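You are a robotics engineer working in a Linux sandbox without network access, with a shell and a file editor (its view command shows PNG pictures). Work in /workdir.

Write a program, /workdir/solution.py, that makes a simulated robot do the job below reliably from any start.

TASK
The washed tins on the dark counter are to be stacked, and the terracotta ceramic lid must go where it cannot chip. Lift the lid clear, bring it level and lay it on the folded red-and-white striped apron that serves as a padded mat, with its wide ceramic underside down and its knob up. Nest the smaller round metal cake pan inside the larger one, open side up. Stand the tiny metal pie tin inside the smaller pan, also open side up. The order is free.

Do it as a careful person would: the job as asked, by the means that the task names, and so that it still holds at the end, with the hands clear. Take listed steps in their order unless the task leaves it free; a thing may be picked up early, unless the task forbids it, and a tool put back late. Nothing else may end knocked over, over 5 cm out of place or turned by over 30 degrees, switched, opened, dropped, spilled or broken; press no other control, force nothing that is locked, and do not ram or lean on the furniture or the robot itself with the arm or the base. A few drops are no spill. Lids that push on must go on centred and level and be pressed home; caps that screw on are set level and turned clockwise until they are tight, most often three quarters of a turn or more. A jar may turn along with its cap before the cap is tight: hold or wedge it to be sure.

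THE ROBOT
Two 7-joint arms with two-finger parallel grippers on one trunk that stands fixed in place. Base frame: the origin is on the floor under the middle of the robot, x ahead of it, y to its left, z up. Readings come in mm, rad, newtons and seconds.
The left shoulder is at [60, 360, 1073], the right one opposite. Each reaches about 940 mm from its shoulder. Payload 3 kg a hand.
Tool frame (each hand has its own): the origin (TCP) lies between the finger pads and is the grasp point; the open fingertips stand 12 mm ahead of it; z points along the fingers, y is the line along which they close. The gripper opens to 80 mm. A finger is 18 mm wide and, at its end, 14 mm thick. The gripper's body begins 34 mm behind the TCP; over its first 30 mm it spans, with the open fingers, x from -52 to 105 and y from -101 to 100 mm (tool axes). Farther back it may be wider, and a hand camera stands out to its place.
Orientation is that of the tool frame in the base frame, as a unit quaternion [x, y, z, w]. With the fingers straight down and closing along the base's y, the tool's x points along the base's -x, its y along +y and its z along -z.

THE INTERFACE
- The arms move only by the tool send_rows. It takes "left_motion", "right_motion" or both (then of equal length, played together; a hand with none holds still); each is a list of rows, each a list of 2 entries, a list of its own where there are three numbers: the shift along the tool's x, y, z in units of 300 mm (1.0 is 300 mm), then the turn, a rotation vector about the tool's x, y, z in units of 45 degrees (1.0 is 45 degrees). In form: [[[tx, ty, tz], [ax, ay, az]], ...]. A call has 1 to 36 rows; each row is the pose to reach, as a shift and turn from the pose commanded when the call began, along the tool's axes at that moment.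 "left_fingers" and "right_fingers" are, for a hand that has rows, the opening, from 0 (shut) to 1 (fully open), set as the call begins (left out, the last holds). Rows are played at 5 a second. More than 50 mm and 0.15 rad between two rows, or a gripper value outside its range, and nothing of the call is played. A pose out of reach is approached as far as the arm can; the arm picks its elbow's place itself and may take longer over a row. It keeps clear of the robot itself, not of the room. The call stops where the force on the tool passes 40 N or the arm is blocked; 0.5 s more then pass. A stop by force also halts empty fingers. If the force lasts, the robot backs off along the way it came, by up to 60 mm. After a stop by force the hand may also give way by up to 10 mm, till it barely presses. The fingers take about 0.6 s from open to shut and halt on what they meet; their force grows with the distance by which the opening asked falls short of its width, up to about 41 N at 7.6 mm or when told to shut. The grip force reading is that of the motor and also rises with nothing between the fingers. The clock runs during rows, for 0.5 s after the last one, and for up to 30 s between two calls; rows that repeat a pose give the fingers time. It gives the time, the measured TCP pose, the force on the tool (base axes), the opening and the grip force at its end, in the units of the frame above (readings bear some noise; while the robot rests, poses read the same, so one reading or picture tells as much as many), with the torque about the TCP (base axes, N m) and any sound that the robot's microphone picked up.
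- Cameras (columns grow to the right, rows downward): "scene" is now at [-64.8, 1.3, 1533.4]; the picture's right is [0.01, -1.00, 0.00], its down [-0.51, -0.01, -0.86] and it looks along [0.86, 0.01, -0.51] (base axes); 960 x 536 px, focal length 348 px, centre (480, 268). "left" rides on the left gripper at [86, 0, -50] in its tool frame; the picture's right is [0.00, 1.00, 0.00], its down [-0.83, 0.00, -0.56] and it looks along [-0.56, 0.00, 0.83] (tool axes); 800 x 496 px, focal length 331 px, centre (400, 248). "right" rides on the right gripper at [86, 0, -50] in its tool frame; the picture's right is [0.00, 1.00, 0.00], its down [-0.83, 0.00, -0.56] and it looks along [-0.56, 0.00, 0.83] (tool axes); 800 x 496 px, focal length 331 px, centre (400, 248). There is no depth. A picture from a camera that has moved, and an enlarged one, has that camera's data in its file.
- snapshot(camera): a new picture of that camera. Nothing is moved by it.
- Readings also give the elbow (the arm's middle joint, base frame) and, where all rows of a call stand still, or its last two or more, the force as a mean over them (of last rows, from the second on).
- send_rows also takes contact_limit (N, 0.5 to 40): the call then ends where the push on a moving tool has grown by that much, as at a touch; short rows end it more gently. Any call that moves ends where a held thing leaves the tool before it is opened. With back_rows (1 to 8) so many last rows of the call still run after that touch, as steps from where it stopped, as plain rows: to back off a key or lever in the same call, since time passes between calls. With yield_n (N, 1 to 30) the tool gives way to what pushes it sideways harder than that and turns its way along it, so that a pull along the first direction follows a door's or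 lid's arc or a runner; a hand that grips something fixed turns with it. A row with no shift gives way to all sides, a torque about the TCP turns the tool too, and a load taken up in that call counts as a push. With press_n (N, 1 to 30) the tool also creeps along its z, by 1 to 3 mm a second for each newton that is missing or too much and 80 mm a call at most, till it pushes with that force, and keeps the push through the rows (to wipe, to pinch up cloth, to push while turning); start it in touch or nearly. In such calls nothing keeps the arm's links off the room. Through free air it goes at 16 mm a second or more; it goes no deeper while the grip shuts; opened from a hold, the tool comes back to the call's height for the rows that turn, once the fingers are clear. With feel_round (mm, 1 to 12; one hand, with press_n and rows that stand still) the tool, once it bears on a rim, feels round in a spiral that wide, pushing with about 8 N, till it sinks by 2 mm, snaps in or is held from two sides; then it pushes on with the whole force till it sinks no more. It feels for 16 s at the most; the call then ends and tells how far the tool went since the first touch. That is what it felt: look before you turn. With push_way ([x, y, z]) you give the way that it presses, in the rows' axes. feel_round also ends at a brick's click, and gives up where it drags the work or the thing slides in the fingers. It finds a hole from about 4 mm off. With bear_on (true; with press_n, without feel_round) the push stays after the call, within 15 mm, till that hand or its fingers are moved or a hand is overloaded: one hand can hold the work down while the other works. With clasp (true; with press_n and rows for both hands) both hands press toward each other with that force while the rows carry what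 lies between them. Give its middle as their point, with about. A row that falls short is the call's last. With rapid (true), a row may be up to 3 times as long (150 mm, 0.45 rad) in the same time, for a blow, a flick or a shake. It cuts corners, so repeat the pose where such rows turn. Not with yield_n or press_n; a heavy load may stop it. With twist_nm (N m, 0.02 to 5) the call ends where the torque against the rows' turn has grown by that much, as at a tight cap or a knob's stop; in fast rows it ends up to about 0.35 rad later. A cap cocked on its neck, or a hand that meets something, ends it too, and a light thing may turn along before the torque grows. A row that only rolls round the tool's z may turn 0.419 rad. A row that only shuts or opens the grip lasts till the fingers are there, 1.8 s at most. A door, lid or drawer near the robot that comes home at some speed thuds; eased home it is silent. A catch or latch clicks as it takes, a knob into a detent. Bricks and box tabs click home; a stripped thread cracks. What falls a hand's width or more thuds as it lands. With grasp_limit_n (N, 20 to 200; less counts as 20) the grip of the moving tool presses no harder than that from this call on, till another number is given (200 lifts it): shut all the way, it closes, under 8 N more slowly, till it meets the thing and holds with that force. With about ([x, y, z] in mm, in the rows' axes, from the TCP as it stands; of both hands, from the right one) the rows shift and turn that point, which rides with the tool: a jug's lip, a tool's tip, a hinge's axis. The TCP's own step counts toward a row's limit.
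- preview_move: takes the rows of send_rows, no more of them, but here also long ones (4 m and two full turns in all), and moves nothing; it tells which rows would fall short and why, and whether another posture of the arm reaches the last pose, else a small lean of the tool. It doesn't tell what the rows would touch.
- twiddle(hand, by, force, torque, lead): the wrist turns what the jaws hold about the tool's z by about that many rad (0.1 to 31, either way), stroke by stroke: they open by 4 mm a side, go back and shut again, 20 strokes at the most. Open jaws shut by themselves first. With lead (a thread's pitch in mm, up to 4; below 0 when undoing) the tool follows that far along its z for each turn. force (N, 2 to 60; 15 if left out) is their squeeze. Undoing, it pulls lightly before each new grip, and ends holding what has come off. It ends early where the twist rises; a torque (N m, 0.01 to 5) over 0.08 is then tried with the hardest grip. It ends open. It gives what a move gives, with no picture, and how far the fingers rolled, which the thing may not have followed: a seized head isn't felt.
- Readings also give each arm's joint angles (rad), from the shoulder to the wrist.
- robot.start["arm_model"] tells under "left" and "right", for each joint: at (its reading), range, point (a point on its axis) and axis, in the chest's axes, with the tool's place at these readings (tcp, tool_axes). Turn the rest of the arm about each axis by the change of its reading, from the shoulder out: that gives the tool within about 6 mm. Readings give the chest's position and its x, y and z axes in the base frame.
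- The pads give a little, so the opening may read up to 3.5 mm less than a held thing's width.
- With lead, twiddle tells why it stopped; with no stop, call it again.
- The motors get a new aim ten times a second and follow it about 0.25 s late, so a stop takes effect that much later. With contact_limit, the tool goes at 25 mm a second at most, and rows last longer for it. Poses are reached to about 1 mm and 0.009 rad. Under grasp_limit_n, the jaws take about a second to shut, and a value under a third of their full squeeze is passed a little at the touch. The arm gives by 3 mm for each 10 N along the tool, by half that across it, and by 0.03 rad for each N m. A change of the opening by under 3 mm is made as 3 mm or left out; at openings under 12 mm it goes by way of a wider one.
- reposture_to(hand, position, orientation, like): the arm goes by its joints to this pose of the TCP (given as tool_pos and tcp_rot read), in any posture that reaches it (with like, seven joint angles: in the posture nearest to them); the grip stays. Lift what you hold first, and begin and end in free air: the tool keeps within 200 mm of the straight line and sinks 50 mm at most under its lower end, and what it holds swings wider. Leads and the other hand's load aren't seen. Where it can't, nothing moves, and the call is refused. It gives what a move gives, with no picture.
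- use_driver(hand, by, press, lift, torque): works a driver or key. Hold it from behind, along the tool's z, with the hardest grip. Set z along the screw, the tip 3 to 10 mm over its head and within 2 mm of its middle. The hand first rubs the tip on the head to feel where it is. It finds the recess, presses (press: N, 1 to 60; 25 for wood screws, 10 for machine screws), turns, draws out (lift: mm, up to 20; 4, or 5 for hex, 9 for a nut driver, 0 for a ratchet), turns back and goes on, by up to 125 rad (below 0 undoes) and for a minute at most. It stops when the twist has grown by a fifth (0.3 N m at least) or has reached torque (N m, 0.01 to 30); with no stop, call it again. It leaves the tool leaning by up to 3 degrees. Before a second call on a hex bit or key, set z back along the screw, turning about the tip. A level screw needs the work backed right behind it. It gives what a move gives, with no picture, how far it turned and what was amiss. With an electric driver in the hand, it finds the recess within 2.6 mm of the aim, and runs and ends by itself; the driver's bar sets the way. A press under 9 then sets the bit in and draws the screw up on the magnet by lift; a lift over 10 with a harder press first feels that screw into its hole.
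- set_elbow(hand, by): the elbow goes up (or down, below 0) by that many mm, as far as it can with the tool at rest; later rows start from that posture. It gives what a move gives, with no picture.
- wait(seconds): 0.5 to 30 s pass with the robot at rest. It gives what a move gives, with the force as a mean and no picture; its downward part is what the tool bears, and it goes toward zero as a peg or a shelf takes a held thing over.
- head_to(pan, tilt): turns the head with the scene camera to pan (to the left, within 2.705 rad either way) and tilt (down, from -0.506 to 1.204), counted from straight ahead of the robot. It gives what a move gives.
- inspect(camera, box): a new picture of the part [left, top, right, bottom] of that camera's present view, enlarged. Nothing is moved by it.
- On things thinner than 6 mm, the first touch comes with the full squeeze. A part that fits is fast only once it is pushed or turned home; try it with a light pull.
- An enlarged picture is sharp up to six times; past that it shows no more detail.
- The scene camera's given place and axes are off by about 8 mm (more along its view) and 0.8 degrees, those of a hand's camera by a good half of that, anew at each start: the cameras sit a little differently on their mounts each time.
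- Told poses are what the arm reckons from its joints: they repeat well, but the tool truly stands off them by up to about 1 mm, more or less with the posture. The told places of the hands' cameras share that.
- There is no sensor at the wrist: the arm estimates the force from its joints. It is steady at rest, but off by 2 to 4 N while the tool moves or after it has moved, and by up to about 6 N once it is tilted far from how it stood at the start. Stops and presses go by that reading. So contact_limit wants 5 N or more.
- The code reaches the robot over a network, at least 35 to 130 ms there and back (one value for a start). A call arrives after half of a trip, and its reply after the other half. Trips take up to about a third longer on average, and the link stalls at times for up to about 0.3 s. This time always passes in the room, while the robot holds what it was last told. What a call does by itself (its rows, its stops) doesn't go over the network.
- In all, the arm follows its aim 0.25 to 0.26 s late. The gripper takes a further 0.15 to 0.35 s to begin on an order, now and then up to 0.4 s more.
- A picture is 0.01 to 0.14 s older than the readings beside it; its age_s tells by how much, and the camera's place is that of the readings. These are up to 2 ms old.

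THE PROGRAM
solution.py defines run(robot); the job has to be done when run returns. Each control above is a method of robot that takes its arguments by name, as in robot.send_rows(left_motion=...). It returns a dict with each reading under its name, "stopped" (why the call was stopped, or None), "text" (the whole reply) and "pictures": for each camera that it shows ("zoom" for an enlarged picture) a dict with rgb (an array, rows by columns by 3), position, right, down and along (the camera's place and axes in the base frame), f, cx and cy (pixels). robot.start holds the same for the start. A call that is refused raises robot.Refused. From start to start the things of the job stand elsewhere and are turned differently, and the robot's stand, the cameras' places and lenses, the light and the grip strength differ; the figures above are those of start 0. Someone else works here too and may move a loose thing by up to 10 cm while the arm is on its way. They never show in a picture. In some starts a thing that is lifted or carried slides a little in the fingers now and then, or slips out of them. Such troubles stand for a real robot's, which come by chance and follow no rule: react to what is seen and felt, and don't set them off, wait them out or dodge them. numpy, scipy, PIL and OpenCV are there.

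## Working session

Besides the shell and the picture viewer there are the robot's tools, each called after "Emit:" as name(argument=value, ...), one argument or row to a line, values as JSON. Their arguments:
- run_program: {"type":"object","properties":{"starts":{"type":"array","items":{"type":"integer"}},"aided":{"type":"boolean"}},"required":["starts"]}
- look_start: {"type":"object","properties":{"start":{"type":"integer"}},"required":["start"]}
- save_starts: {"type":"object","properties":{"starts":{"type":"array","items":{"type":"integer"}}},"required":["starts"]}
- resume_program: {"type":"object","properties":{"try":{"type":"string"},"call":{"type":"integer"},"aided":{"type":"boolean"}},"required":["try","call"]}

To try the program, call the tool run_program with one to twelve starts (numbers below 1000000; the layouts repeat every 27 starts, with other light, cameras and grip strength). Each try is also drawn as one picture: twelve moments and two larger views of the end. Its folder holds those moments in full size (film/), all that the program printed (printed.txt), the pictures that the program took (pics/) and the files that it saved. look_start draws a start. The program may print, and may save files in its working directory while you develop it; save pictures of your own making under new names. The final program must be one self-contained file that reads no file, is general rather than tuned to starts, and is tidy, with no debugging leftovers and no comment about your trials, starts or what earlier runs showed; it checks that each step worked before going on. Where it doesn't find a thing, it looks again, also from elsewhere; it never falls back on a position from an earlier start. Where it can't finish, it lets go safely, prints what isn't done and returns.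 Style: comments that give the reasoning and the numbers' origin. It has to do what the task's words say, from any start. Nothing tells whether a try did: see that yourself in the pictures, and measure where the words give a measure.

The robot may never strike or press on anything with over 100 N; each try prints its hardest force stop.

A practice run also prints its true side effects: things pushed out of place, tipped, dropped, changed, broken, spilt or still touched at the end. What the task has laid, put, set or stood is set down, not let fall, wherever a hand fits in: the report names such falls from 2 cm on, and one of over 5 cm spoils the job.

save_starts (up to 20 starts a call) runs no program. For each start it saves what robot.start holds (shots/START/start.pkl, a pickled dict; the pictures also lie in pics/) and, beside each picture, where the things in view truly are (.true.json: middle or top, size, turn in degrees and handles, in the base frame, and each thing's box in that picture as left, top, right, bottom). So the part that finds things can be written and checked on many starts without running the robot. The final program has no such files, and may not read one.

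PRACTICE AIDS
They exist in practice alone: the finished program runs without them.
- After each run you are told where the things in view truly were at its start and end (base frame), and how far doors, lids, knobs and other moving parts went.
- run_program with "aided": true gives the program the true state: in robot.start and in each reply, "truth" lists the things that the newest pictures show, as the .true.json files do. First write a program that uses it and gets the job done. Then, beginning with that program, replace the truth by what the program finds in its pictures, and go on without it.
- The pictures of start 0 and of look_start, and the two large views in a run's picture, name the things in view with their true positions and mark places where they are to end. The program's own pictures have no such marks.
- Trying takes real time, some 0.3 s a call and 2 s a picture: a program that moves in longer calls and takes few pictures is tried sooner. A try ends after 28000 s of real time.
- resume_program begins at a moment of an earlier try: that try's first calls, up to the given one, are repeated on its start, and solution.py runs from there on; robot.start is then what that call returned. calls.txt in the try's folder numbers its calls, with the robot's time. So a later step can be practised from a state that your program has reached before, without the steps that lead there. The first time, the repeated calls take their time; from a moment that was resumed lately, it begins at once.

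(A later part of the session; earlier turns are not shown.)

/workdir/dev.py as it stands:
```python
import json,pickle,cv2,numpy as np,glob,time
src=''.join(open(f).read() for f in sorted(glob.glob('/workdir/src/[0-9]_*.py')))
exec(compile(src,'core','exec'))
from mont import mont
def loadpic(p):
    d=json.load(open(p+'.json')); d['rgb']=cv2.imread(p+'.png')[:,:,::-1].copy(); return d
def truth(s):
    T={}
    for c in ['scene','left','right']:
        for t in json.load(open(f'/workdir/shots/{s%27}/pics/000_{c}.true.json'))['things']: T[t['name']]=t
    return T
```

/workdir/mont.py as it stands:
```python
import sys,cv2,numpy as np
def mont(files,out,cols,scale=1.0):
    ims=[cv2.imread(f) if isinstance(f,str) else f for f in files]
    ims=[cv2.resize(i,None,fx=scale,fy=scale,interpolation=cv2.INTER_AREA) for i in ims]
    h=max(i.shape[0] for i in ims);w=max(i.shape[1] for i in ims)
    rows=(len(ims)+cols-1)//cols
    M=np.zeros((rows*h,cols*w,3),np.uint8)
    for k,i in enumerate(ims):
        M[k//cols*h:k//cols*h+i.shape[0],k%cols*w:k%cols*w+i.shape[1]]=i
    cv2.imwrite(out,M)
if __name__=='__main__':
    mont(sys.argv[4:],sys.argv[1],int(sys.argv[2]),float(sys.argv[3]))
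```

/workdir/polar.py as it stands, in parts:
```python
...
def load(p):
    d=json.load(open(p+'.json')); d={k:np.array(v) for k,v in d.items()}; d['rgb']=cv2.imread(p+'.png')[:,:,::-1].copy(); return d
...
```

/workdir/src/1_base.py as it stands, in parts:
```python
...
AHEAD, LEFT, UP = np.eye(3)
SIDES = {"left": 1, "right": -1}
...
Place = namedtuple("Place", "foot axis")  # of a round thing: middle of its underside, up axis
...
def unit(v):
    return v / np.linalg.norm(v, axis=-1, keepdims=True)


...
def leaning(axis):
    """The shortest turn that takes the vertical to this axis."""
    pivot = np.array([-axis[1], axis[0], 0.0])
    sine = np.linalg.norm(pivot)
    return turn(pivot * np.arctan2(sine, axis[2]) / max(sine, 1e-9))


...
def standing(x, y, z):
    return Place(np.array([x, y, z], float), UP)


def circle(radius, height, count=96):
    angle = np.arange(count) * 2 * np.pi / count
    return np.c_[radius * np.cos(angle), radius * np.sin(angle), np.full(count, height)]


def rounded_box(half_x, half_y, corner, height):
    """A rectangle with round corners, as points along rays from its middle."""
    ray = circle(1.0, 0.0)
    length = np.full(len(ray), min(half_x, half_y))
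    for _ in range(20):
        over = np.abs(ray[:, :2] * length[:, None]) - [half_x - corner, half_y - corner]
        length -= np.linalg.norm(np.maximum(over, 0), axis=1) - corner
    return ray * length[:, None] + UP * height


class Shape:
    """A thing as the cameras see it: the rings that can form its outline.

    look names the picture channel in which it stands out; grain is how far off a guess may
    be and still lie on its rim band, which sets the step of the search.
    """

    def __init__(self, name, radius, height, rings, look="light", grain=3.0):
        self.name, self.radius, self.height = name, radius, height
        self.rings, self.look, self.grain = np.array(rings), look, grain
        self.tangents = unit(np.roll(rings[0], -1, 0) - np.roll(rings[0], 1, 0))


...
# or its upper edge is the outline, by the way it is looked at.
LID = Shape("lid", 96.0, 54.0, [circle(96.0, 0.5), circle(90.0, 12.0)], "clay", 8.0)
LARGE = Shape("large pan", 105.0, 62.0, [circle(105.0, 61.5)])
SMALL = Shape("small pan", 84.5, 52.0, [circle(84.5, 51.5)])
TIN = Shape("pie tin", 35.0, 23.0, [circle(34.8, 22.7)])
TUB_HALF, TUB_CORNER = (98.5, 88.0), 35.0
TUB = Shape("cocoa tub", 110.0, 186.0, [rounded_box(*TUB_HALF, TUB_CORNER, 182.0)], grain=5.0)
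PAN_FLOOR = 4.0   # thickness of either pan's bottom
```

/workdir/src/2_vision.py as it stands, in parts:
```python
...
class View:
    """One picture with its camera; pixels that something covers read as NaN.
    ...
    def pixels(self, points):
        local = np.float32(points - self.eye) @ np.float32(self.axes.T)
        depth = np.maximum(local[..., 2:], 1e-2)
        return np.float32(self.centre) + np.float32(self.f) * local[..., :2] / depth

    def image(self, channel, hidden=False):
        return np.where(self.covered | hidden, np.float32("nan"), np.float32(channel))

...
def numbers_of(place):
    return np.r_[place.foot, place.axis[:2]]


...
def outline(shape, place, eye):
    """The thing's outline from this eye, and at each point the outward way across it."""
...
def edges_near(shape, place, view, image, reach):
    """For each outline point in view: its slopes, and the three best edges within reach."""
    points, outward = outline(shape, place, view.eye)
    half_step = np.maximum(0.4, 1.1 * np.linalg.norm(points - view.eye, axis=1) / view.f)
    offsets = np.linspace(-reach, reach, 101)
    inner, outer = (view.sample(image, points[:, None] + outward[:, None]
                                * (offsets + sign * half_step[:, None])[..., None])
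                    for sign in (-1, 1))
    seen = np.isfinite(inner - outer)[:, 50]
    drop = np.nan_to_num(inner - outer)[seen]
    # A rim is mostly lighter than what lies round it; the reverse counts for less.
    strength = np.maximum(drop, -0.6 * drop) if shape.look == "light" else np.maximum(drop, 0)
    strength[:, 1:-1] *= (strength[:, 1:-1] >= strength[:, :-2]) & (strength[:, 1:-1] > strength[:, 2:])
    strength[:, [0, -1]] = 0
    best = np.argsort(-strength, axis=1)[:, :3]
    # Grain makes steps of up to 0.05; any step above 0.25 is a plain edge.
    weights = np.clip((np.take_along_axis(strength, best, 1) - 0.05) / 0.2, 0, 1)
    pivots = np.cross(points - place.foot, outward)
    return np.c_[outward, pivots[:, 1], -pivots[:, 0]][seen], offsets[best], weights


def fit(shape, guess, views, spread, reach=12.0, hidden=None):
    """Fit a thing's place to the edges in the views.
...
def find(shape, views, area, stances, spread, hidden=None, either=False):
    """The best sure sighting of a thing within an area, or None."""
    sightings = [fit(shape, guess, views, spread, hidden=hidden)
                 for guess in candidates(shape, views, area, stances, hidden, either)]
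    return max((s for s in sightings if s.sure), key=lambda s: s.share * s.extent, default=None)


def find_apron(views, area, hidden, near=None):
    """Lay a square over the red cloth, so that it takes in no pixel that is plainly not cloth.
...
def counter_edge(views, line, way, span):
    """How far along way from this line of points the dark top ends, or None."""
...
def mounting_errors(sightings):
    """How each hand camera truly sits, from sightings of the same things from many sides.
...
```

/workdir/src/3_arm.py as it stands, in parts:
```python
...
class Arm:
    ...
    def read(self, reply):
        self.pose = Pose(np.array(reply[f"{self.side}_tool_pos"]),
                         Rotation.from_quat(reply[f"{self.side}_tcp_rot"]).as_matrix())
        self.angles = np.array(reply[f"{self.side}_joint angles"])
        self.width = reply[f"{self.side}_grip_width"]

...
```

View /workdir/v/a.png

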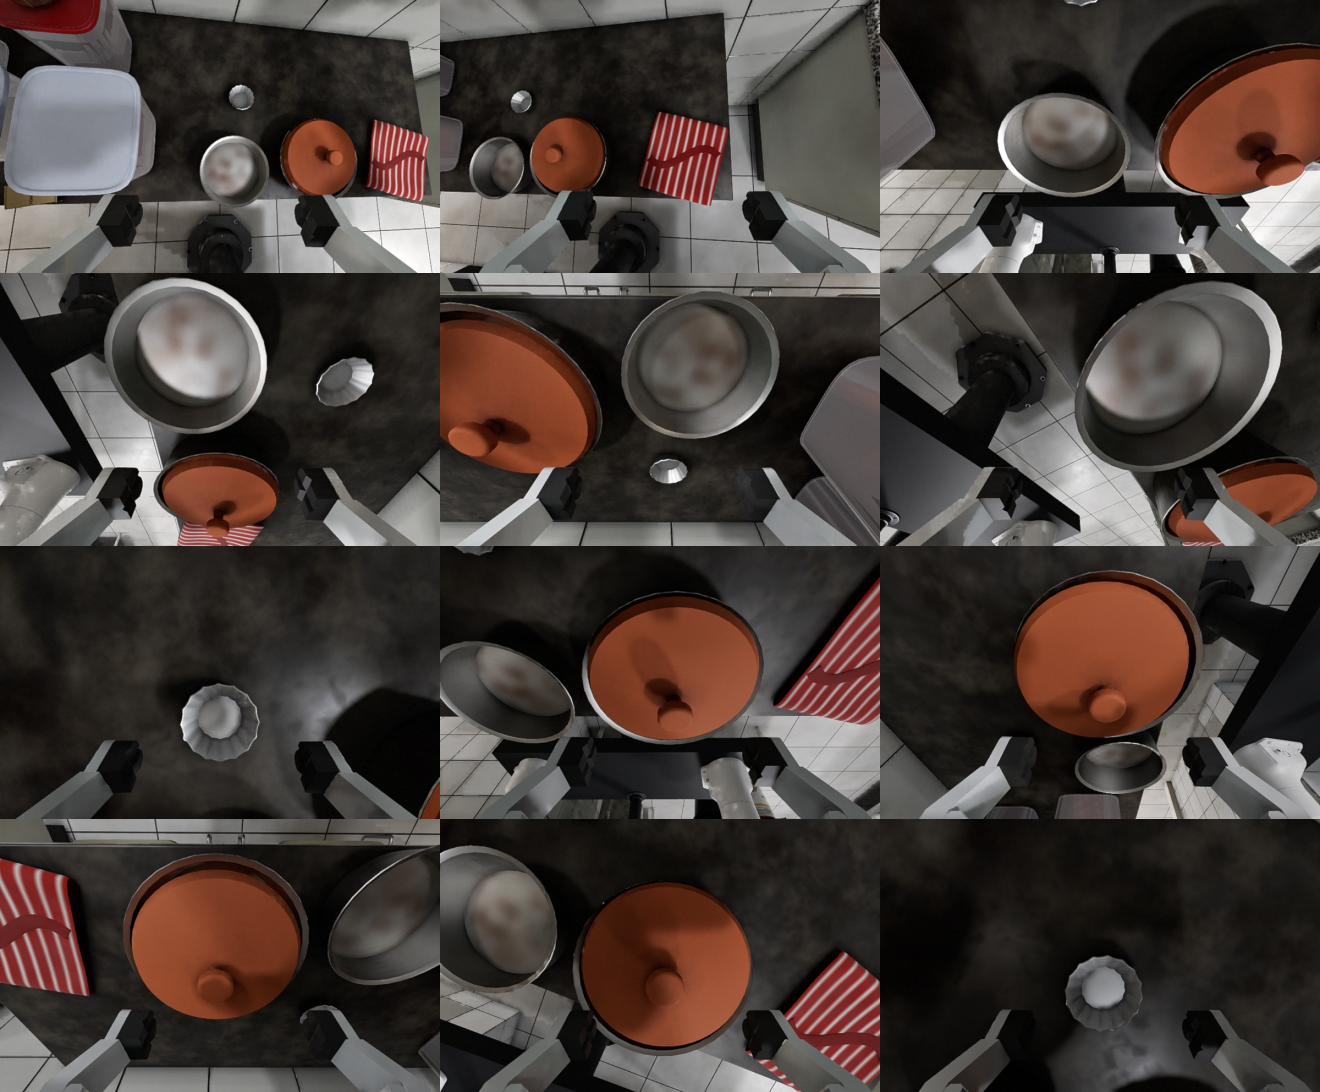

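```bash
cd /workdir && cat > t5.py <<'E'
from dev import *
import sys
np.set_printoptions(suppress=True,linewidth=200)
NAMES={LID:'filter lid',LARGE:'round cake pan',SMALL:'small cake pan',TIN:'empty pie tin',TUB:'cocoa tub'}
def tplace(T,sh):
    c=T[NAMES[sh]]['centre']
    if sh is LID: return Place(np.array([c[0]+1.5,c[1],966.]),unit(np.array([-0.058,0,1])))
    return standing(c[0],c[1],905)
def calib(V,shapes=(LID,LARGE,SMALL,TIN),verbose=False):
    S=[]
    for tag,side,pic,bl,tr,at,ax in V:
        if tag.startswith('test'): continue
        v=View(pic,side,np.zeros(6),bl); T={t['name']:t for t in tr}
        for sh in shapes:
            if NAMES[sh] not in T: continue
            g=tplace(T,sh); g=Place(g.foot+[4,-5,0],UP)
            s=fit(sh,g,[v],(12,6,0.05 if sh is LID else 0.015),reach=20,hidden=None if sh is LID else coloured)
            if verbose: print('   ',tag,side,sh.name,np.round(s.place.foot-tplace(T,sh).foot,1),np.round(s.place.axis[:2],3),round(s.share,2),round(s.extent,2),round(float(np.std(s.misses)),2) if len(s.misses) else '')
            if s.sure: S.append((v,sh,s))
    return mounting_errors(S),S
if __name__=='__main__':
  for n in map(int,sys.argv[1:]):
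    V=pickle.load(open(f'runs/006_start{n}/views.pkl','rb'))
    E,S=calib(V,verbose=len(sys.argv)==2)
    print(n,len(S),{k:np.round(e*[1,1,1,1000,1000,1000],1) for k,e in E.items()})
    for tag,side,pic,bl,tr,at,ax in V:
        if not tag.startswith('test'): continue
        T={t['name']:t for t in tr}; sh=[k for k,x in NAMES.items() if x==tag[5:]][0]; o=[]
        for e in (np.zeros(6),E[side]):
            s=fit(sh,tplace(T,sh),[View(pic,side,e,bl)],(12,6,0.05 if sh is LID else 0.02),hidden=None if sh is LID else coloured)
            o.append(f'{np.round(s.place.foot-tplace(T,sh).foot,1)} {np.round(s.place.axis[:2],3)} {s.share:.2f} {s.extent:.2f}')
        print('  ',side[0],sh.name,*o,sep=' | ')
    vs=[View(p,side,E[side],bl) for tag,side,p,bl,tr,_,_ in V[:2]]; T={t['name']:t for v in V[:2] for t in v[4]}
    o=[]
    for sh in NAMES:
        s=fit(sh,tplace(T,sh),vs,(12,6,0.05 if sh is LID else 0.02),hidden=None if sh is LID else coloured)
        o.append(f'{sh.name[:5]} {np.round(s.place.foot-tplace(T,sh).foot,1)} {s.share:.2f} {s.extent:.2f}')
    print('   post',*o,sep=' | ')
E
python3 t5.py 0; python3 t5.py 4 13 14 20 24 29 38
```

```text
    post left lid [-2.   0.4  1.6] [-0.058  0.018] 0.93 0.86 0.36
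    post left small pan [-1.3  1.1  2.5] [0.    0.009] 0.84 0.84 0.35
    post left pie tin [-3.1  2.2  7.3] [-0.008 -0.007] 1.0 1.0 0.35
    post right lid [ 3.5 -3.7 -0.6] [-0.066 -0.023] 0.82 0.82 0.56
    post right small pan [ 4.2 -1.1 -0.1] [-0.015 -0.017] 0.96 0.96 0.3
    post right pie tin [ 3.9 -3.8  2.3] [-0.015 -0.018] 1.0 1.0 0.34
    spin180 left lid [ 2.4 -0.   0.1] [-0.036  0.017] 0.88 0.66 0.43
    spin180 left large pan [ 1.5 -2.3  0.8] [0.014 0.002] 0.95 0.42 0.47
    spin180 left small pan [ 2.6 -0.   1.7] [0.009 0.005] 0.97 0.97 0.34
    spin180 left pie tin [ 4.4 -0.8  0.3] [0. 0.] 1.0 0.14 0.4
    spin90 left lid [-2.   8.3  3.2] [-0.051  0.021] 0.82 0.82 0.49
    spin90 left large pan [ 4. -5.  0.] [0. 0.] 0.0 0.0 
    spin90 left small pan [-2.4  3.9  0.9] [-0.006  0.004] 0.94 0.94 0.2
    spin90 left pie tin [-0.5  2.5  0.1] [-0.009  0.005] 1.0 1.0 0.37
    spin0 left lid [-7.4 -1.5  3. ] [-0.053 -0.001] 0.8 0.59 0.35
    spin0 left large pan [-7.2 -2.5  0.9] [-0.002 -0.001] 1.0 0.36 0.14
    spin0 left small pan [-6.2 -0.8  1.2] [-0.006 -0.008] 1.0 1.0 0.25
    spin0 left pie tin [-5.5 -2.1  2.4] [-0.018 -0.005] 1.0 1.0 0.27
    spin180 right lid [ 4.9 -4.5 -1.5] [-0.063  0.002] 1.0 1.0 0.2
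    spin180 right large pan [ 2.5 -4.2 -3.5] [ 0.009 -0.001] 0.93 0.93 0.22
    spin180 right small pan [ -0.6   7.3 -14.5] [0.001 0.008] 0.99 0.85 0.43
    spin180 right pie tin [ 5.7 -5.2 -0. ] [0. 0.] 1.0 0.18 0.43
    spin90 right lid [-4.8 -4.1 -1. ] [-0.064  0.009] 0.99 0.99 0.21
    spin90 right large pan [-0.6  0.6 -9.1] [-0.005  0.001] 1.0 0.2 0.3
    spin90 right small pan [-4.5 -0.6 -3. ] [-0.004 -0.011] 0.98 0.98 0.28
    spin90 right pie tin [-12.1 -23.2  10.3] [0.    0.001] 0.6 0.4 0.62
    spin0 right lid [-3.9  5.6 -0.8] [-0.051  0.003] 1.0 1.0 0.13
    spin0 right large pan [-3.3  5.5 -3.3] [-0.002  0.001] 1.0 0.48 0.17
    spin0 right small pan [-4.4  6.  -1.2] [ 0.003 -0.004] 1.0 0.61 0.23
    spin0 right pie tin [-5.4  4.5 -0.1] [0.001 0.   ] 0.66 0.36 0.33
0 26 {'left': array([ 1.4,  4.2,  4.6,  6.5, -1. , -9.8]), 'right': array([-5.7,  4. ,  1.5,  1.1,  3. , -5.8])}
   | l | small pan | [0.3 3.  0.6] [-0.003  0.013] 1.00 1.00 | [-0.7 -1.5 -1.5] [-0.     0.005] 1.00 0.98
   | l | pie tin | [ 0.3 -1.   1.9] [0.005 0.003] 1.00 1.00 | [-3.4 -1.3 -2.6] [0.001 0.004] 1.00 1.00
   | r | lid | [ 5.5 -2.3  0.8] [-0.069  0.006] 1.00 1.00 | [ 0.   0.5 -0.1] [-0.07   0.003] 1.00 1.00
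   | r | pie tin | [ 4.7 -2.5 -2.2] [-0.005 -0.007] 0.98 0.98 | [-1.1 -0.2 -3.4] [-0.005 -0.007] 0.98 0.98
4 25 {'left': array([ 1.8,  3.1,  4.6,  0.3, -5.3,  4.7]), 'right': array([1.7, 2.3, 1.8, 8.4, 0.3, 7.3])}
   | l | small pan | [2.9 4.  3. ] [-0.01   0.006] 0.97 0.97 | [ 1.2 -1.4  1. ] [-0.009  0.003] 0.95 0.93
   | l | pie tin | [3.2 0.2 2. ] [0.007 0.001] 1.00 1.00 | [-0.8 -0.3 -1.8] [0.006 0.001] 1.00 1.00
   | r | lid | [0.2 1.7 2. ] [-0.061  0.006] 1.00 1.00 | [-0.2 -0.1  0.2] [-0.072  0.003] 1.00 1.00Traceback (most recent call last):
  File "/workdir/t5.py", line 36, in <module>
    s=fit(sh,tplace(T,sh),vs,(12,6,0.05 if sh is LID else 0.02),hidden=None if sh is LID else coloured)
             ~~~~~~^^^^^^
  File "/workdir/t5.py", line 6, in tplace
    c=T[NAMES[sh]]['centre']
      ~^^^^^^^^^^^
KeyError: 'round cake pan'
Traceback (most recent call last):
  File "/workdir/t5.py", line 36, in <module>
    s=fit(sh,tplace(T,sh),vs,(12,6,0.05 if sh is LID else 0.02),hidden=None if sh is LID else coloured)
             ~~~~~~^^^^^^
  File "/workdir/t5.py", line 6, in tplace
    c=T[NAMES[sh]]['centre']
      ~^^^^^^^^^^^
KeyError: 'round cake pan'
```

```bash
cd /workdir && sed -i "s/^    T={}\n//" t5.py && python3 - <<'E'
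s=open('/workdir/t5.py').read()
s=s.replace("T={t['name']:t for v in V[:2] for t in v[4]}","T={**truth(n),**{t['name']:t for v in V[:2] for t in v[4]}}")
open('/workdir/t5.py','w').write(s)
E
cat > t6.py <<'E'
# bundle adjustment with the truth: radii, lens
from t5 import *
import scipy.sparse as sp, scipy.sparse.linalg as spl
cols={}; rows=[]; 
def col(k): return cols.setdefault(k,len(cols))
def add(d,aim,w,tag=None): rows.append(({col(k):v*w for k,v in d.items()},aim*w,w,tag))
starts=[0,4,13,14,20,24,29,38]
for n in starts:
    V=pickle.load(open(f'runs/006_start{n}/views.pkl','rb')); E,_=calib(V); seen=set()
    for side in SIDES:
        for j in range(6): add({('cam',n,side,j):1},-E[side][j],1/(4 if j<3 else 0.007))
    for vi,(tag,side,pic,bl,tr,at,ax) in enumerate(V):
        v=View(pic,side,E[side],bl); T={t['name']:t for t in tr}
        for j in range(3): add({('view',n,vi,j):1},0,1/0.4)
        for sh in (LID,LARGE,SMALL,TIN):
            if NAMES[sh] not in T: continue
            g=tplace(T,sh); hid=None if sh is LID else coloured
            s=fit(sh,g,[v],(3,3,0.03 if sh is LID else 0.01),reach=6,hidden=hid)
            if not s.sure or s.share<0.8: continue
            key=(n,sh.name,tuple(g.foot))
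            if key not in seen:
                seen.add(key)
                for j,sg in enumerate((0.3,0.3,0.05,0.001,0.001) if sh is not LID else (1,0.3,0.5,0.01,0.01)): add({('thing',key,j):1},0,1/sg)
            pts,out=outline(sh,s.place,v.eye); img=v.image(v.channels[sh.look],hid(v) if hid else False)
            sl,off,w=edges_near(sh,s.place,v,img,2.5)
            idx=[int(np.argmin(np.linalg.norm(out-r[:3],axis=1))) for r in sl]
            d5=numbers_of(s.place)-numbers_of(g)
            for i,r,o_,w_ in zip(idx,sl,off,w):
                if w_[0]<0.3 or abs(o_[0])>1.2: continue
                p,o=pts[i],out[i]; loc=(p-s.place.foot)@leaning(s.place.axis); ring=int(np.argmin(abs(sh.rings[:,0,2]-loc[2])))
                d={('thing',key,j):r[j] for j in range(5)}
                d[('rad',sh.name,ring)]=o@leaning(s.place.axis)@unit(loc*[1,1,0])
                if sh is LID and ring==1: d[('hgt',sh.name,ring)]=o[2]
                oc=v.axes@o; pc=v.axes@(p-v.eye)
                for j in range(3): d[('cam',n,side,j)]=-oc[j]; d[('cam',n,side,3+j)]=-np.cross(pc,oc)[j]; d[('view',n,vi,j)]=-o[j]
                d['fscale']=oc[:2]@pc[:2]; d['cx']=oc[0]*pc[2]/v.f; d['cy']=oc[1]*pc[2]/v.f
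                d['k1']=oc[:2]@pc[:2]*(pc[:2]@pc[:2])/pc[2]**2
                d[('bleed',sh.look)]=np.linalg.norm(pc)/v.f
                add(d,o_[0]+r@d5,1/(0.35*2),sh.name)
for k,sg in (('fscale',0.01),('cx',1),('cy',1),('k1',0.01)): add({k:1},0,1/sg)
A=sp.lil_matrix((len(rows),len(cols))); b=np.array([r[1] for r in rows])
for i,r in enumerate(rows):
    for k,v in r[0].items(): A[i,k]=v
A=A.tocsr(); N=(A.T@A).toarray(); C=np.linalg.inv(N); x=C@(A.T@b); res=(A@x-b)/np.array([r[2] for r in rows])
for k,i in cols.items():
    if isinstance(k,str) or k[0] in('rad','hgt','bleed'): print(k,round(x[i],4),'+-',round(C[i,i]**.5,4))
for nm in ('lid','large pan','small pan','pie tin'): print(nm,np.std(res[[r[3]==nm for r in rows]]))
print('view sd',np.std([x[i] for k,i in cols.items() if k[0]=='view']))
print('lid',np.round([[x[cols[('thing',k[1],j)]] for j in range(5)] for k in cols if k[0]=='thing' and k[1][1]=='lid' and k[2]==0],3))
best={}
for n in starts:
    V=pickle.load(open(f'runs/006_start{n}/views.pkl','rb')); E,_=calib(V)
    for side in SIDES:
        d=np.array([x[cols[('cam',n,side,j)]] for j in range(6)]); best[n,side]=E[side]+d
        print(n,side,np.round(best[n,side]*[1,1,1,1e3,1e3,1e3],1),'self-cal off by',np.round(-d*[1,1,1,1e3,1e3,1e3],1))
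pickle.dump(best,open('v/best.pkl','wb'))
E
python3 t6.py
```

```text
('rad', 'lid', 0) 0.3517 +- 0.0467
fscale 0.0053 +- 0.0004
cx 0.1787 +- 0.0806
cy 1.5896 +- 0.1253
k1 -0.0003 +- 0.0002
('bleed', 'clay') -0.0846 +- 0.0322
('rad', 'lid', 1) 0.8003 +- 0.0801
('hgt', 'lid', 1) -0.0317 +- 0.0892
('rad', 'small pan', 0) -0.7959 +- 0.0313
('bleed', 'light') 0.4583 +- 0.0154
('rad', 'pie tin', 0) -0.625 +- 0.0292
('rad', 'large pan', 0) -1.4345 +- 0.0387
lid 0.5633538110586099
large pan 0.41410161533436446
small pan 0.4273737788321112
pie tin 0.4979435246901656
view sd 0.5276269374073359
lid [[-0.22   0.216 -0.788 -0.005  0.006]
 [ 0.534  0.285 -0.763 -0.007  0.017]
 [ 0.336 -0.102 -0.879 -0.004  0.006]
 [ 0.272  0.479 -0.737 -0.009  0.016]
 [ 0.158  0.107 -0.717 -0.004  0.006]
 [ 0.471  0.59  -0.431 -0.01   0.011]
 [-0.007 -0.353 -0.518 -0.001  0.001]
 [ 0.302  0.281 -1.041 -0.009  0.007]]
0 left [ 0.2  4.4  3.4  3.2  2.9 -5.2] self-cal off by [ 1.2 -0.1  1.1  3.3 -3.8 -4.6]
0 right [-5.3  4.2 -0.2 -4.4  2.6 -1.9] self-cal off by [-0.3 -0.2  1.7  5.5  0.4 -3.9]
4 left [ 1.3  3.5  4.4 -3.1 -3.8  1. ] self-cal off by [ 0.5 -0.4  0.2  3.5 -1.5  3.7]
4 right [ 2.2  2.2  0.6  4.4 -0.6  3.9] self-cal off by [-0.5  0.1  1.2  4.   0.9  3.4]
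13 left [-3.   3.2  2.7  7.5 -9.5 -2.8] self-cal off by [ 1.   0.4 -0.2  3.7 -4.9 -1.8]
13 right [ 4.2 -2.2 -3.8 -2.7 -5.4  4.6] self-cal off by [-0.9 -0.3  0.9  3.7  1.3 -1.8]
14 left [ 1.6  1.1 -4.4  7.5 -2.  -2.1] self-cal off by [ 0.2 -1.   1.   2.4 -1.2 -0.5]
14 right [-3.9 -2.  -5.7 -8.3 -2.7 -8.8] self-cal off by [ 1.1 -0.6  1.7  4.4 -2.4 -1.8]
20 left [ 2.1  1.6 -5.5 -1.1  1.3 -2.4] self-cal off by [ 0.5  0.1  0.5  4.3 -2.2  1.1]
20 right [ 1.5 -0.7 -3.6 -7.5 -5.   3.5] self-cal off by [-0.4  0.   1.9  4.4  0.2  1.2]
24 left [ 3.9  5.4 -9.5 -6.1  4.4 -0.1] self-cal off by [ 1.1 -1.8  0.9  0.2 -2.4  1.2]
24 right [  3.5   3.4  -7.1 -12.6  -2.8   0.9] self-cal off by [-0.1 -0.5  1.3  3.6 -0.2  0.1]
29 left [ -1.5   3.3  -8.2 -12.9  -0.6   5.3] self-cal off by [ 0.5  1.   0.9  5.9 -1.6 -2.2]
29 right [ -1.7  -9.5 -10.9  -2.    7.9  -6.8] self-cal off by [-0.5 -0.3  1.6  3.4  0.9  1.4]
38 left [ 1.8  3.4 -7.8 -6.2  5.6 -4.6] self-cal off by [ 0.4 -0.2  1.2  3.2 -1.5 -2. ]
38 right [-4.2  1.3  3.4 -3.2  7.9  5.5] self-cal off by [-0.1 -0.6  1.7  3.7  0.3 -0.4]
```

```bash
cd /workdir && python3 - <<'E'
s=open('t6.py').read()
s=s.replace("d['fscale']=oc[:2]@pc[:2];","d['fx']=oc[0]*pc[0]; d['fy']=oc[1]*pc[1]; d[('f',n,side)]=oc[:2]@pc[:2];")
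s=s.replace("(('fscale',0.01),","(('fx',0.01),('fy',0.01),*[(('f',n,side),0.005) for n in starts for side in SIDES],")
s=s.replace("if sh is LID and ring==1: d[('hgt',sh.name,ring)]=o[2]","if sh is not LID or ring==1: d[('hgt',sh.name,ring)]=o[2]")
s=s.replace("k[0] in('rad','hgt','bleed')","k[0] in('rad','hgt','bleed','f')")
s=s.replace("        print(n,side,np.round(best","        if 0: print(n,side,np.round(best")
open('t6.py','w').write(s)
E
python3 t6.py; python3 - <<'E'
import pickle
for n in (0,4,13,14):
    V=pickle.load(open(f'/workdir/runs/006_start{n}/views.pkl','rb'))
    print([(v[2]['f'],v[2]['cx'],v[2]['cy']) for v in V[:2]], {k:v for k,v in V[0][2].items() if k!='rgb'})
E
```

```text
('rad', 'lid', 0) 0.3836 +- 0.0482
fx 0.0056 +- 0.0013
fy 0.0042 +- 0.0013
('f', 0, 'left') 0.0003 +- 0.0018
cx 0.251 +- 0.0813
cy 1.584 +- 0.1441
k1 -0.0011 +- 0.0002
('bleed', 'clay') -0.0815 +- 0.0328
('rad', 'lid', 1) 0.6976 +- 0.0809
('hgt', 'lid', 1) 0.135 +- 0.0918
('rad', 'small pan', 0) -0.8277 +- 0.0322
('hgt', 'small pan', 0) 0.0486 +- 0.1292
('bleed', 'light') 0.5017 +- 0.0159
('rad', 'pie tin', 0) -0.6981 +- 0.0301
('hgt', 'pie tin', 0) 0.3327 +- 0.1319
('f', 0, 'right') -0.0003 +- 0.0017
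('rad', 'large pan', 0) -1.3632 +- 0.0406
('hgt', 'large pan', 0) -0.3009 +- 0.1387
('f', 4, 'left') 0.0008 +- 0.0018
('f', 4, 'right') -0.0005 +- 0.0016
('f', 13, 'left') -0.0005 +- 0.0018
('f', 13, 'right') 0.0053 +- 0.0016
('f', 14, 'left') 0.0025 +- 0.0019
('f', 14, 'right') -0.0024 +- 0.0017
('f', 20, 'left') 0.0031 +- 0.0018
('f', 20, 'right') -0.0058 +- 0.0017
('f', 24, 'left') -0.0008 +- 0.0018
('f', 24, 'right') 0.0019 +- 0.0017
('f', 29, 'left') -0.0032 +- 0.0017
('f', 29, 'right') -0.0001 +- 0.0017
('f', 38, 'left') 0.001 +- 0.0017
('f', 38, 'right') 0.001 +- 0.0016
lid 0.5571753316008228
large pan 0.4065205333364247
small pan 0.4212732568344742
pie tin 0.4949818481044326
view sd 0.5090521064929711
lid [[-0.218  0.209 -0.745 -0.005  0.006]
 [ 0.555  0.3   -0.776 -0.007  0.017]
 [ 0.327 -0.058 -0.805 -0.004  0.005]
 [ 0.32   0.457 -0.721 -0.01   0.016]
 [ 0.238  0.06  -0.651 -0.005  0.007]
 [ 0.499  0.581 -0.494 -0.01   0.011]
 [-0.001 -0.369 -0.46  -0.002  0.001]
 [ 0.308  0.249 -1.009 -0.009  0.006]]
[(330.6, 400.0, 248.0), (330.6, 400.0, 248.0)] {'position': array([ 598.7,  189.1, 1390. ]), 'right': array([ 0.0014, -0.991 ,  0.1333]), 'down': array([-0.9906, -0.0196, -0.1357]), 'along': array([ 0.1372, -0.1319, -0.9817]), 'f': 330.6, 'cx': 400.0, 'cy': 248.0, 'age_s': 0.036}
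[(330.6, 400.0, 248.0), (330.6, 400.0, 248.0)] {'position': array([ 600.4,  189.4, 1389.9]), 'right': array([ 0.0022, -0.9903,  0.1393]), 'down': array([-0.9908, -0.021 , -0.1334]), 'along': array([ 0.1351, -0.1378, -0.9812]), 'f': 330.6, 'cx': 400.0, 'cy': 248.0, 'age_s': 0.078}
[(330.6, 400.0, 248.0), (330.6, 400.0, 248.0)] {'position': array([ 600.4,  189.7, 1389.9]), 'right': array([-0.0046, -0.99  ,  0.141 ]), 'down': array([-0.9916, -0.0137, -0.1284]), 'along': array([ 0.129 , -0.1405, -0.9816]), 'f': 330.6, 'cx': 400.0, 'cy': 248.0, 'age_s': 0.016}
[(330.6, 400.0, 248.0), (330.6, 400.0, 248.0)] {'position': array([ 600. ,  190.9, 1389.7]), 'right': array([-0.0013, -0.9901,  0.1404]), 'down': array([-0.9908, -0.0178, -0.1342]), 'along': array([ 0.1354, -0.1393, -0.9809]), 'f': 330.6, 'cx': 400.0, 'cy': 248.0, 'age_s': 0.018}
```

```bash
cd /workdir && python3 - <<'E'
s=open('src/2_vision.py').read()
s=s.replace('''    half_step = np.maximum(0.4, 1.1 * np.linalg.norm(points - view.eye, axis=1) / view.f)
''','''    pixel = (points - view.eye) @ view.axes[2] / view.f
    half_step = np.maximum(0.4, 1.3 * pixel)
''')
s=s.replace('''    pivots = np.cross(points - place.foot, outward)
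    return np.c_[outward, pivots[:, 1], -pivots[:, 0]][seen], offsets[best], weights
''','''    found = offsets[best]
    if shape.look == "light":   # its logarithm draws an edge up to a pixel toward the dark side
        found = found - np.clip(np.take_along_axis(drop, best, 1), -1, 1) * 0.8 * pixel[seen, None]
    pivots = np.cross(points - place.foot, outward)
    return np.c_[outward, pivots[:, 1], -pivots[:, 0]][seen], found, weights
''')
open('src/2_vision.py','w').write(s)
s=open('t6.py').read()
s=s.replace("d[('f',n,side)]=oc[:2]@pc[:2];","").replace("*[(('f',n,side),0.005) for n in starts for side in SIDES],","")
s=s.replace("add({k:1},0,1/sg)\nA=","add({k:1},0,1/sg*(1000 if len(sys.argv)>1 else 1))\nA=")
open('t6.py','w').write(s)
E
python3 t6.py | head -18; echo; python3 t6.py 1 | head -19
```

```text
('rad', 'lid', 0) 0.3781 +- 0.0471
fx 0.0044 +- 0.0004
fy 0.0038 +- 0.0004
cx 0.1352 +- 0.0809
cy 0.824 +- 0.1431
k1 -0.0 +- 0.0002
('bleed', 'clay') -0.1166 +- 0.0323
('rad', 'lid', 1) 0.6904 +- 0.0813
('hgt', 'lid', 1) 0.1165 +- 0.0914
('rad', 'small pan', 0) -0.8216 +- 0.0318
('hgt', 'small pan', 0) -0.0548 +- 0.1289
('bleed', 'light') -0.0285 +- 0.0155
('rad', 'pie tin', 0) -0.8333 +- 0.03
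('hgt', 'pie tin', 0) 0.2626 +- 0.1319
('rad', 'large pan', 0) -1.3051 +- 0.0414
('hgt', 'large pan', 0) -0.2281 +- 0.1403
lid 0.5518125085929728
large pan 0.35542954266682913

('rad', 'lid', 0) 0.3657 +- 0.0453
fx 0.0 +- 0.0
fy 0.0 +- 0.0
cx 0.0 +- 0.001
cy 0.0 +- 0.001
k1 0.0 +- 0.0
('bleed', 'clay') -0.0654 +- 0.0309
('rad', 'lid', 1) 0.6146 +- 0.0794
('hgt', 'lid', 1) 0.1962 +- 0.0884
('rad', 'small pan', 0) -0.835 +- 0.031
('hgt', 'small pan', 0) 0.0622 +- 0.1255
('bleed', 'light') 0.0162 +- 0.0141
('rad', 'pie tin', 0) -0.881 +- 0.0289
('hgt', 'pie tin', 0) 0.5401 +- 0.1273
('rad', 'large pan', 0) -1.3176 +- 0.0405
('hgt', 'large pan', 0) -0.1431 +- 0.1356
lid 0.5582408495716363
large pan 0.34947531390236464
small pan 0.3782966332613974
```

```bash
cd /workdir && python3 - <<'E'
s=open('src/1_base.py').read()
s=s.replace('[circle(96.0, 0.5), circle(90.0, 12.0)]','[circle(96.3, 0.5), circle(90.6, 12.2)]')
s=s.replace('Shape("large pan", 105.0, 62.0, [circle(105.0, 61.5)])','Shape("large pan", 104.0, 62.0, [circle(103.7, 61.4)])')
s=s.replace('Shape("small pan", 84.5, 52.0, [circle(84.5, 51.5)])','Shape("small pan", 84.0, 52.0, [circle(83.7, 51.6)])')
s=s.replace('Shape("pie tin", 35.0, 23.0, [circle(34.8, 22.7)])','Shape("pie tin", 34.0, 23.0, [circle(33.9, 23.1)])')
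open('src/1_base.py','w').write(s)
s=open('t5.py').read()
s=s.replace("np.array([c[0]+1.5,c[1],966.]),unit(np.array([-0.058,0,1]))","np.array([c[0]+1.7,c[1],965.3]),unit(np.array([-0.063,0.008,1]))")
s=s.replace("for e in (np.zeros(6),E[side]):","for e in (E[side],):")
open('t5.py','w').write(s)
E
python3 t5.py 0 4 13 14 20 24 29 38
```

```text
0 25 {'left': array([  0.9,   4.4,   5.3,   7. ,   0.2, -10.5]), 'right': array([-5.6,  3.5,  2.1, -0.1,  2.9, -4.9])}
   | l | small pan | [-1.7 -0.5 -1. ] [-0.    -0.002] 1.00 1.00
   | l | pie tin | [-3.  -1.  -1.5] [0.007 0.001] 1.00 1.00
   | r | lid | [-0.2  0.6 -1. ] [-0.073  0.006] 1.00 1.00
   | r | pie tin | [-0.3  0.3 -1.5] [-0.005 -0.007] 0.98 0.98
   post | lid [-1.1 -0.4 -1.4] 0.94 1.67 | large [-1.2 -0.1 -1.5] 0.85 0.24 | small [-1.7 -0.9 -0.9] 0.92 1.83 | pie t [-1.7  0.4 -1.2] 1.00 2.00 | cocoa [ 0.5  5.2 -2.5] 0.77 0.74
4 24 {'left': array([ 1.3,  3.1,  5.6,  0.1, -3.8,  2.9]), 'right': array([1.6, 2. , 2.2, 8.2, 0.4, 6.6])}
   | l | small pan | [ 0.6 -0.8  0.8] [-0.009  0.001] 0.96 0.96
   | l | pie tin | [-0.1 -0.2 -0.7] [0.006 0.002] 1.00 1.00
   | r | lid | [-0.3 -0.2 -0.5] [-0.075  0.001] 1.00 1.00
   post | lid [0.4 0.  0.1] 0.94 1.89 | large [-0.2 -0.7 -0.8] 1.00 0.35 | small [ 0.9 -0.4 -0.2] 0.95 1.91 | pie t [ 1.5 -1.2  0.3] 1.00 2.00 | cocoa [-1.7 -0.8  2.1] 0.78 0.78
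13 23 {'left': array([ -2. ,   3.5,   3.2,  11. , -14.3,  -5.4]), 'right': array([ 3.2, -2.6, -2.6,  0.9, -3.8,  2.6])}
   | l | small pan | [-0.4 -1.2  1.2] [-0.002 -0.008] 1.00 0.99
   | r | lid | [-0.1  0.3  0.1] [-0.08   0.003] 1.00 1.00
   post | lid [0.5 0.1 0.7] 0.94 1.88 | large [ 0.1  0.2 -0.8] 0.92 0.38 | small [ 0.3  0.3 -0.2] 0.99 1.98 | pie t [0.9 0.9 0.9] 1.00 2.00 | cocoa [-2.1 -0.6  3.6] 0.84 0.58
14 25 {'left': array([ 1.5,  0. , -2.5,  9.1, -2. , -5. ]), 'right': array([ -2.8,  -2.8,  -3.6,  -3.8,  -4.9, -11.2])}
   | l | small pan | [-0.4  1.  -0.7] [-0.005  0.   ] 1.00 0.99
   | r | lid | [ 1.3 -0.5 -0.5] [-0.067  0.004] 1.00 1.00
   | r | pie tin | [ 0.9 -1.5 -0.5] [-0.001  0.004] 1.00 1.00
   post | lid [ 0.4 -0.2 -1.8] 0.96 1.92 | large [ 0.1 -0.3 -1.6] 1.00 0.45 | small [-0.4  0.1 -1.5] 0.94 1.89 | pie t [ 1.   0.2 -1.2] 1.00 2.00 | cocoa [-4.8  1.  -1. ] 0.74 0.74
20 26 {'left': array([ 2.2,  1.2, -3.9,  1.9,  0.1, -2. ]), 'right': array([ 1. , -1.1, -1.2, -3.7, -4.8,  4.2])}
   | l | small pan | [-1.1 -1.5 -0.3] [-0.004 -0.002] 0.94 0.88
   | r | lid | [-0.6  0.1 -1. ] [-0.071  0.008] 1.00 1.00
   | r | pie tin | [-0.9 -0.  -2.1] [ 0.003 -0.007] 0.98 0.98
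   post | lid [ 0.   0.4 -0.8] 0.88 1.76 | large [-0.3 -0.1 -1.3] 1.00 0.41 | small [ 0.4 -0.7 -0.5] 0.99 1.99 | pie t [-0.2 -1.1 -0.2] 0.99 1.98 | cocoa [-2.7  0.4  0.3] 0.74 0.74
24 25 {'left': array([ 4.9,  3.9, -7.9, -5.2,  2.3,  0.8]), 'right': array([ 3.4,  3. , -5.4, -9. , -3.1,  0.8])}
   | l | small pan | [ 0.3  0.4 -0.3] [-0.007 -0.003] 1.00 0.94
   | r | lid | [-0.9  0.5 -0. ] [-0.079  0.002] 1.00 0.97
   post | lid [ 0.4  0.  -0.5] 0.89 1.61 | large [ 0.1  0.4 -1. ] 0.87 0.28 | small [ 1.4  0.4 -0.5] 0.99 1.92 | pie t [ 0.7 -0.6  0.7] 0.97 1.95 | cocoa [-1.5 -0.7 -0. ] 0.80 0.54
29 27 {'left': array([-1.3,  3.7, -6. , -8.2, -1.3,  3. ]), 'right': array([ -2.3, -10. ,  -8.8,   1.5,   9. ,  -6.3])}
   | l | small pan | [-0.4 -1.3 -0.6] [-0.004 -0.001] 0.95 0.90
   | l | pie tin | [-1.6 -1.  -1.3] [ 0.    -0.001] 1.00 1.00
   | r | lid | [-0.6 -0.2 -0.6] [-0.072  0.003] 1.00 1.00
   | r | pie tin | [-1.  -0.1 -1.3] [-0.004 -0.002] 1.00 1.00
   post | lid [-0.6 -0.6 -0.8] 0.92 1.83 | large [-1.  -0.3 -1.1] 0.97 0.38 | small [-0.3 -0.9 -0.7] 0.98 1.97 | pie t [-0.2 -0.8 -0.7] 0.98 1.97 | cocoa [-5.6  1.4  1.5] 0.81 0.79
38 24 {'left': array([ 2.1,  2.7, -6.2, -4. ,  4.3, -6.7]), 'right': array([-4.3,  0.7,  5.4,  0.6,  8.1,  4.7])}
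   | l | small pan | [-0.7 -0.8 -0.6] [-0.004 -0.004] 0.94 0.91
   | l | pie tin | [-1.4 -0.5 -1.6] [0.004 0.002] 1.00 1.00
   | r | lid | [ 0.5  0.4 -1.2] [-0.073  0.005] 1.00 1.00
   | r | pie tin | [ 0.  -0.2 -1.6] [-0.004 -0.002] 1.00 1.00
   post | lid [ 0.2 -0.2 -0.8] 0.90 1.79 | large [-0.2 -0.1 -0.8] 1.00 0.49 | small [-0.2 -0.3 -0.8] 1.00 2.00 | pie t [ 0.2  0.4 -0.4] 1.00 2.00 | cocoa [-6.4  0.5  0.7] 0.72 0.72
```

```bash
cd /workdir && cat > t7.py <<'E'
from t5 import *
best=pickle.load(open('v/best.pkl','rb')); ims=[]
for n in (0,4,14,24):
    V=pickle.load(open(f'runs/006_start{n}/views.pkl','rb'))
    tag,side,pic,bl,tr,_,_=V[0]; v=View(pic,side,best[n,side],bl); c=truth(n)['cocoa tub']['centre']
    a=np.arange(-120,120,0.5); x,y=np.meshgrid(c[0]-a,c[1]-a,indexing='ij')
    P=np.dstack([x,y,np.full(x.shape,1087.)]); im=cv2.remap(pic['rgb'][:,:,::-1].copy(),v.pixels(P),None,cv2.INTER_LINEAR)
    for p in TUB.rings[0]: cv2.circle(im,(int(240-2*p[1]),int(240-2*p[0])),1,(0,0,255),-1)
    ims.append(im)
cv2.imwrite('v/a.png',np.vstack([np.hstack(ims[:2]),np.hstack(ims[2:])]))
E
python3 t7.py
```

```text
(no output)
```

View /workdir/v/a.png

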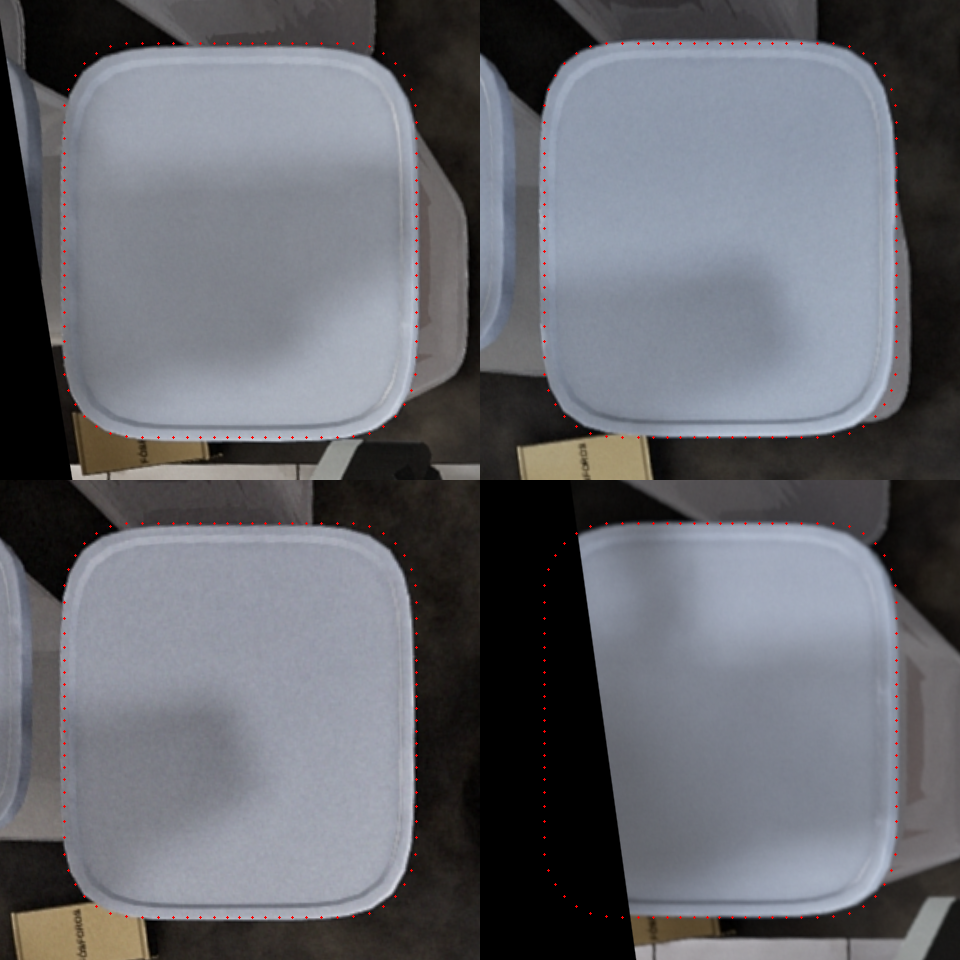

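```bash
cd /workdir && python3 - <<'E'
s=open('src/1_base.py').read()
i=s.index('def rounded_box'); j=s.index('class Shape')
s=s[:i]+'''def rounded_box(half_x, half_y, height):
    """A tub's outline: a superellipse of the fifth order."""
    ray = circle(1.0, 0.0)
    length = (np.abs(ray[:, :2] / [half_x, half_y]) ** 5).sum(axis=1, keepdims=True) ** -0.2
    return ray * length + UP * height


'''+s[j:]
s=s.replace("rounded_box(*TUB_HALF, TUB_CORNER, 182.0)","rounded_box(*TUB_HALF, 182.0)")
open('src/1_base.py','w').write(s)
E
cat > t8.py <<'E'
from t5 import *
best=pickle.load(open('v/best.pkl','rb'))
for n in (0,4,13,14,20,24,29,38):
  V=pickle.load(open(f'runs/006_start{n}/views.pkl','rb')); T=truth(n)
  for cal in (0,1):
    t=time.time()
    vs=[View(p,side,best[n,side]*cal,bl) for tag,side,p,bl,tr,_,_ in V[:2]]
    o=[n]
    tub=find(TUB,vs[:1],(550,850,150,550),[(905,UP)],(20,2,0.01))
    o.append('none' if tub is None else f'{np.round(tub.place.foot-tplace(T,TUB).foot,1)} {tub.share:.2f} {tub.extent:.2f}')
    wall=counter_edge(vs,np.array([[0,y,905.] for y in range(-450,150,20)]),AHEAD,(850,1150)); o.append(wall)
    end=counter_edge(vs[1:],np.array([[x,0,905.] for x in range(520,1000,20)]),-LEFT,(350,750)); o.append(end)
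    a=find_apron(vs,(500,1010,-580,200),lambda v:False)
    o.append(f"{np.round(a.foot[:2]-T['folded apron']['centre'][:2])} {a.yaw} {T['folded apron']['yaw']%90}")
    print(*o,round(time.time()-t,1),sep=' | ')
E
python3 t8.py
```

```text
0 | [0.1 6.5 4.2] 0.98 0.98 | 1016.5 | 533.0 | [2. 2.] 75 75.0 | 0.2
0 | [-1.5  3.6 -0.4] 0.98 0.95 | 1013.5 | 530.0 | [-1.  5.] 75 75.0 | 0.2
4 | [4.2 3.1 5.4] 0.98 0.98 | 1025.5 | 576.5 | [0. 0.] 9 8.0 | 0.2
4 | [1.  2.2 0.7] 0.98 0.98 | 1016.5 | 578.0 | [-3.  3.] 9 8.0 | 0.2
13 | [ 2.  -4.7  1.4] 0.92 0.64 | 1013.5 | 476.0 | [-4. -5.] 24 23.0 | 0.2
13 | [2.3 1.3 1. ] 0.91 0.64 | 1018.0 | 479.0 | [-1.  4.] 24 23.0 | 0.2
14 | [-4.4  2.  -4.6] 0.98 0.98 | 1013.5 | 581.0 | [-6.  1.] 9 9.0 | 0.2
14 | [-1.2  2.6 -0.5] 0.98 0.98 | 1015.0 | 578.0 | [-3.  4.] 9 9.0 | 0.2
20 | [ 1.   2.3 -3.2] 0.95 0.95 | 1013.5 | 531.5 | [-1.  8.] 75 75.0 | 0.2
20 | [0.3 1.6 0.6] 0.95 0.95 | 1015.0 | 531.5 | [-1.  5.] 75 75.0 | 0.2
24 | [ 6.8  5.2 -6.2] 0.94 0.64 | 1021.0 | 476.0 | [ 3. 11.] 42 44.0 | 0.2
24 | [ 0.9  2.1 -1.1] 0.98 0.66 | 1016.5 | 479.0 | [-3.  2.] 42 44.0 | 0.2
29 | [ 6.6  0.1 -4.5] 0.95 0.95 | 1022.5 | 474.5 | [-3.  6.] 12 14.0 | 0.2
29 | [0.7 3.9 0.2] 0.96 0.96 | 1013.5 | 480.5 | [-6.  3.] 12 14.0 | 0.2
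38 | [ 4.8  4.9 -4.5] 0.91 0.91 | 1016.5 | 480.5 | [-4. 10.] 15 15.0 | 0.2
38 | [-0.3  2.9 -0.6] 0.91 0.91 | 1015.0 | 479.0 | [-4.  4.] 15 15.0 | 0.2
```

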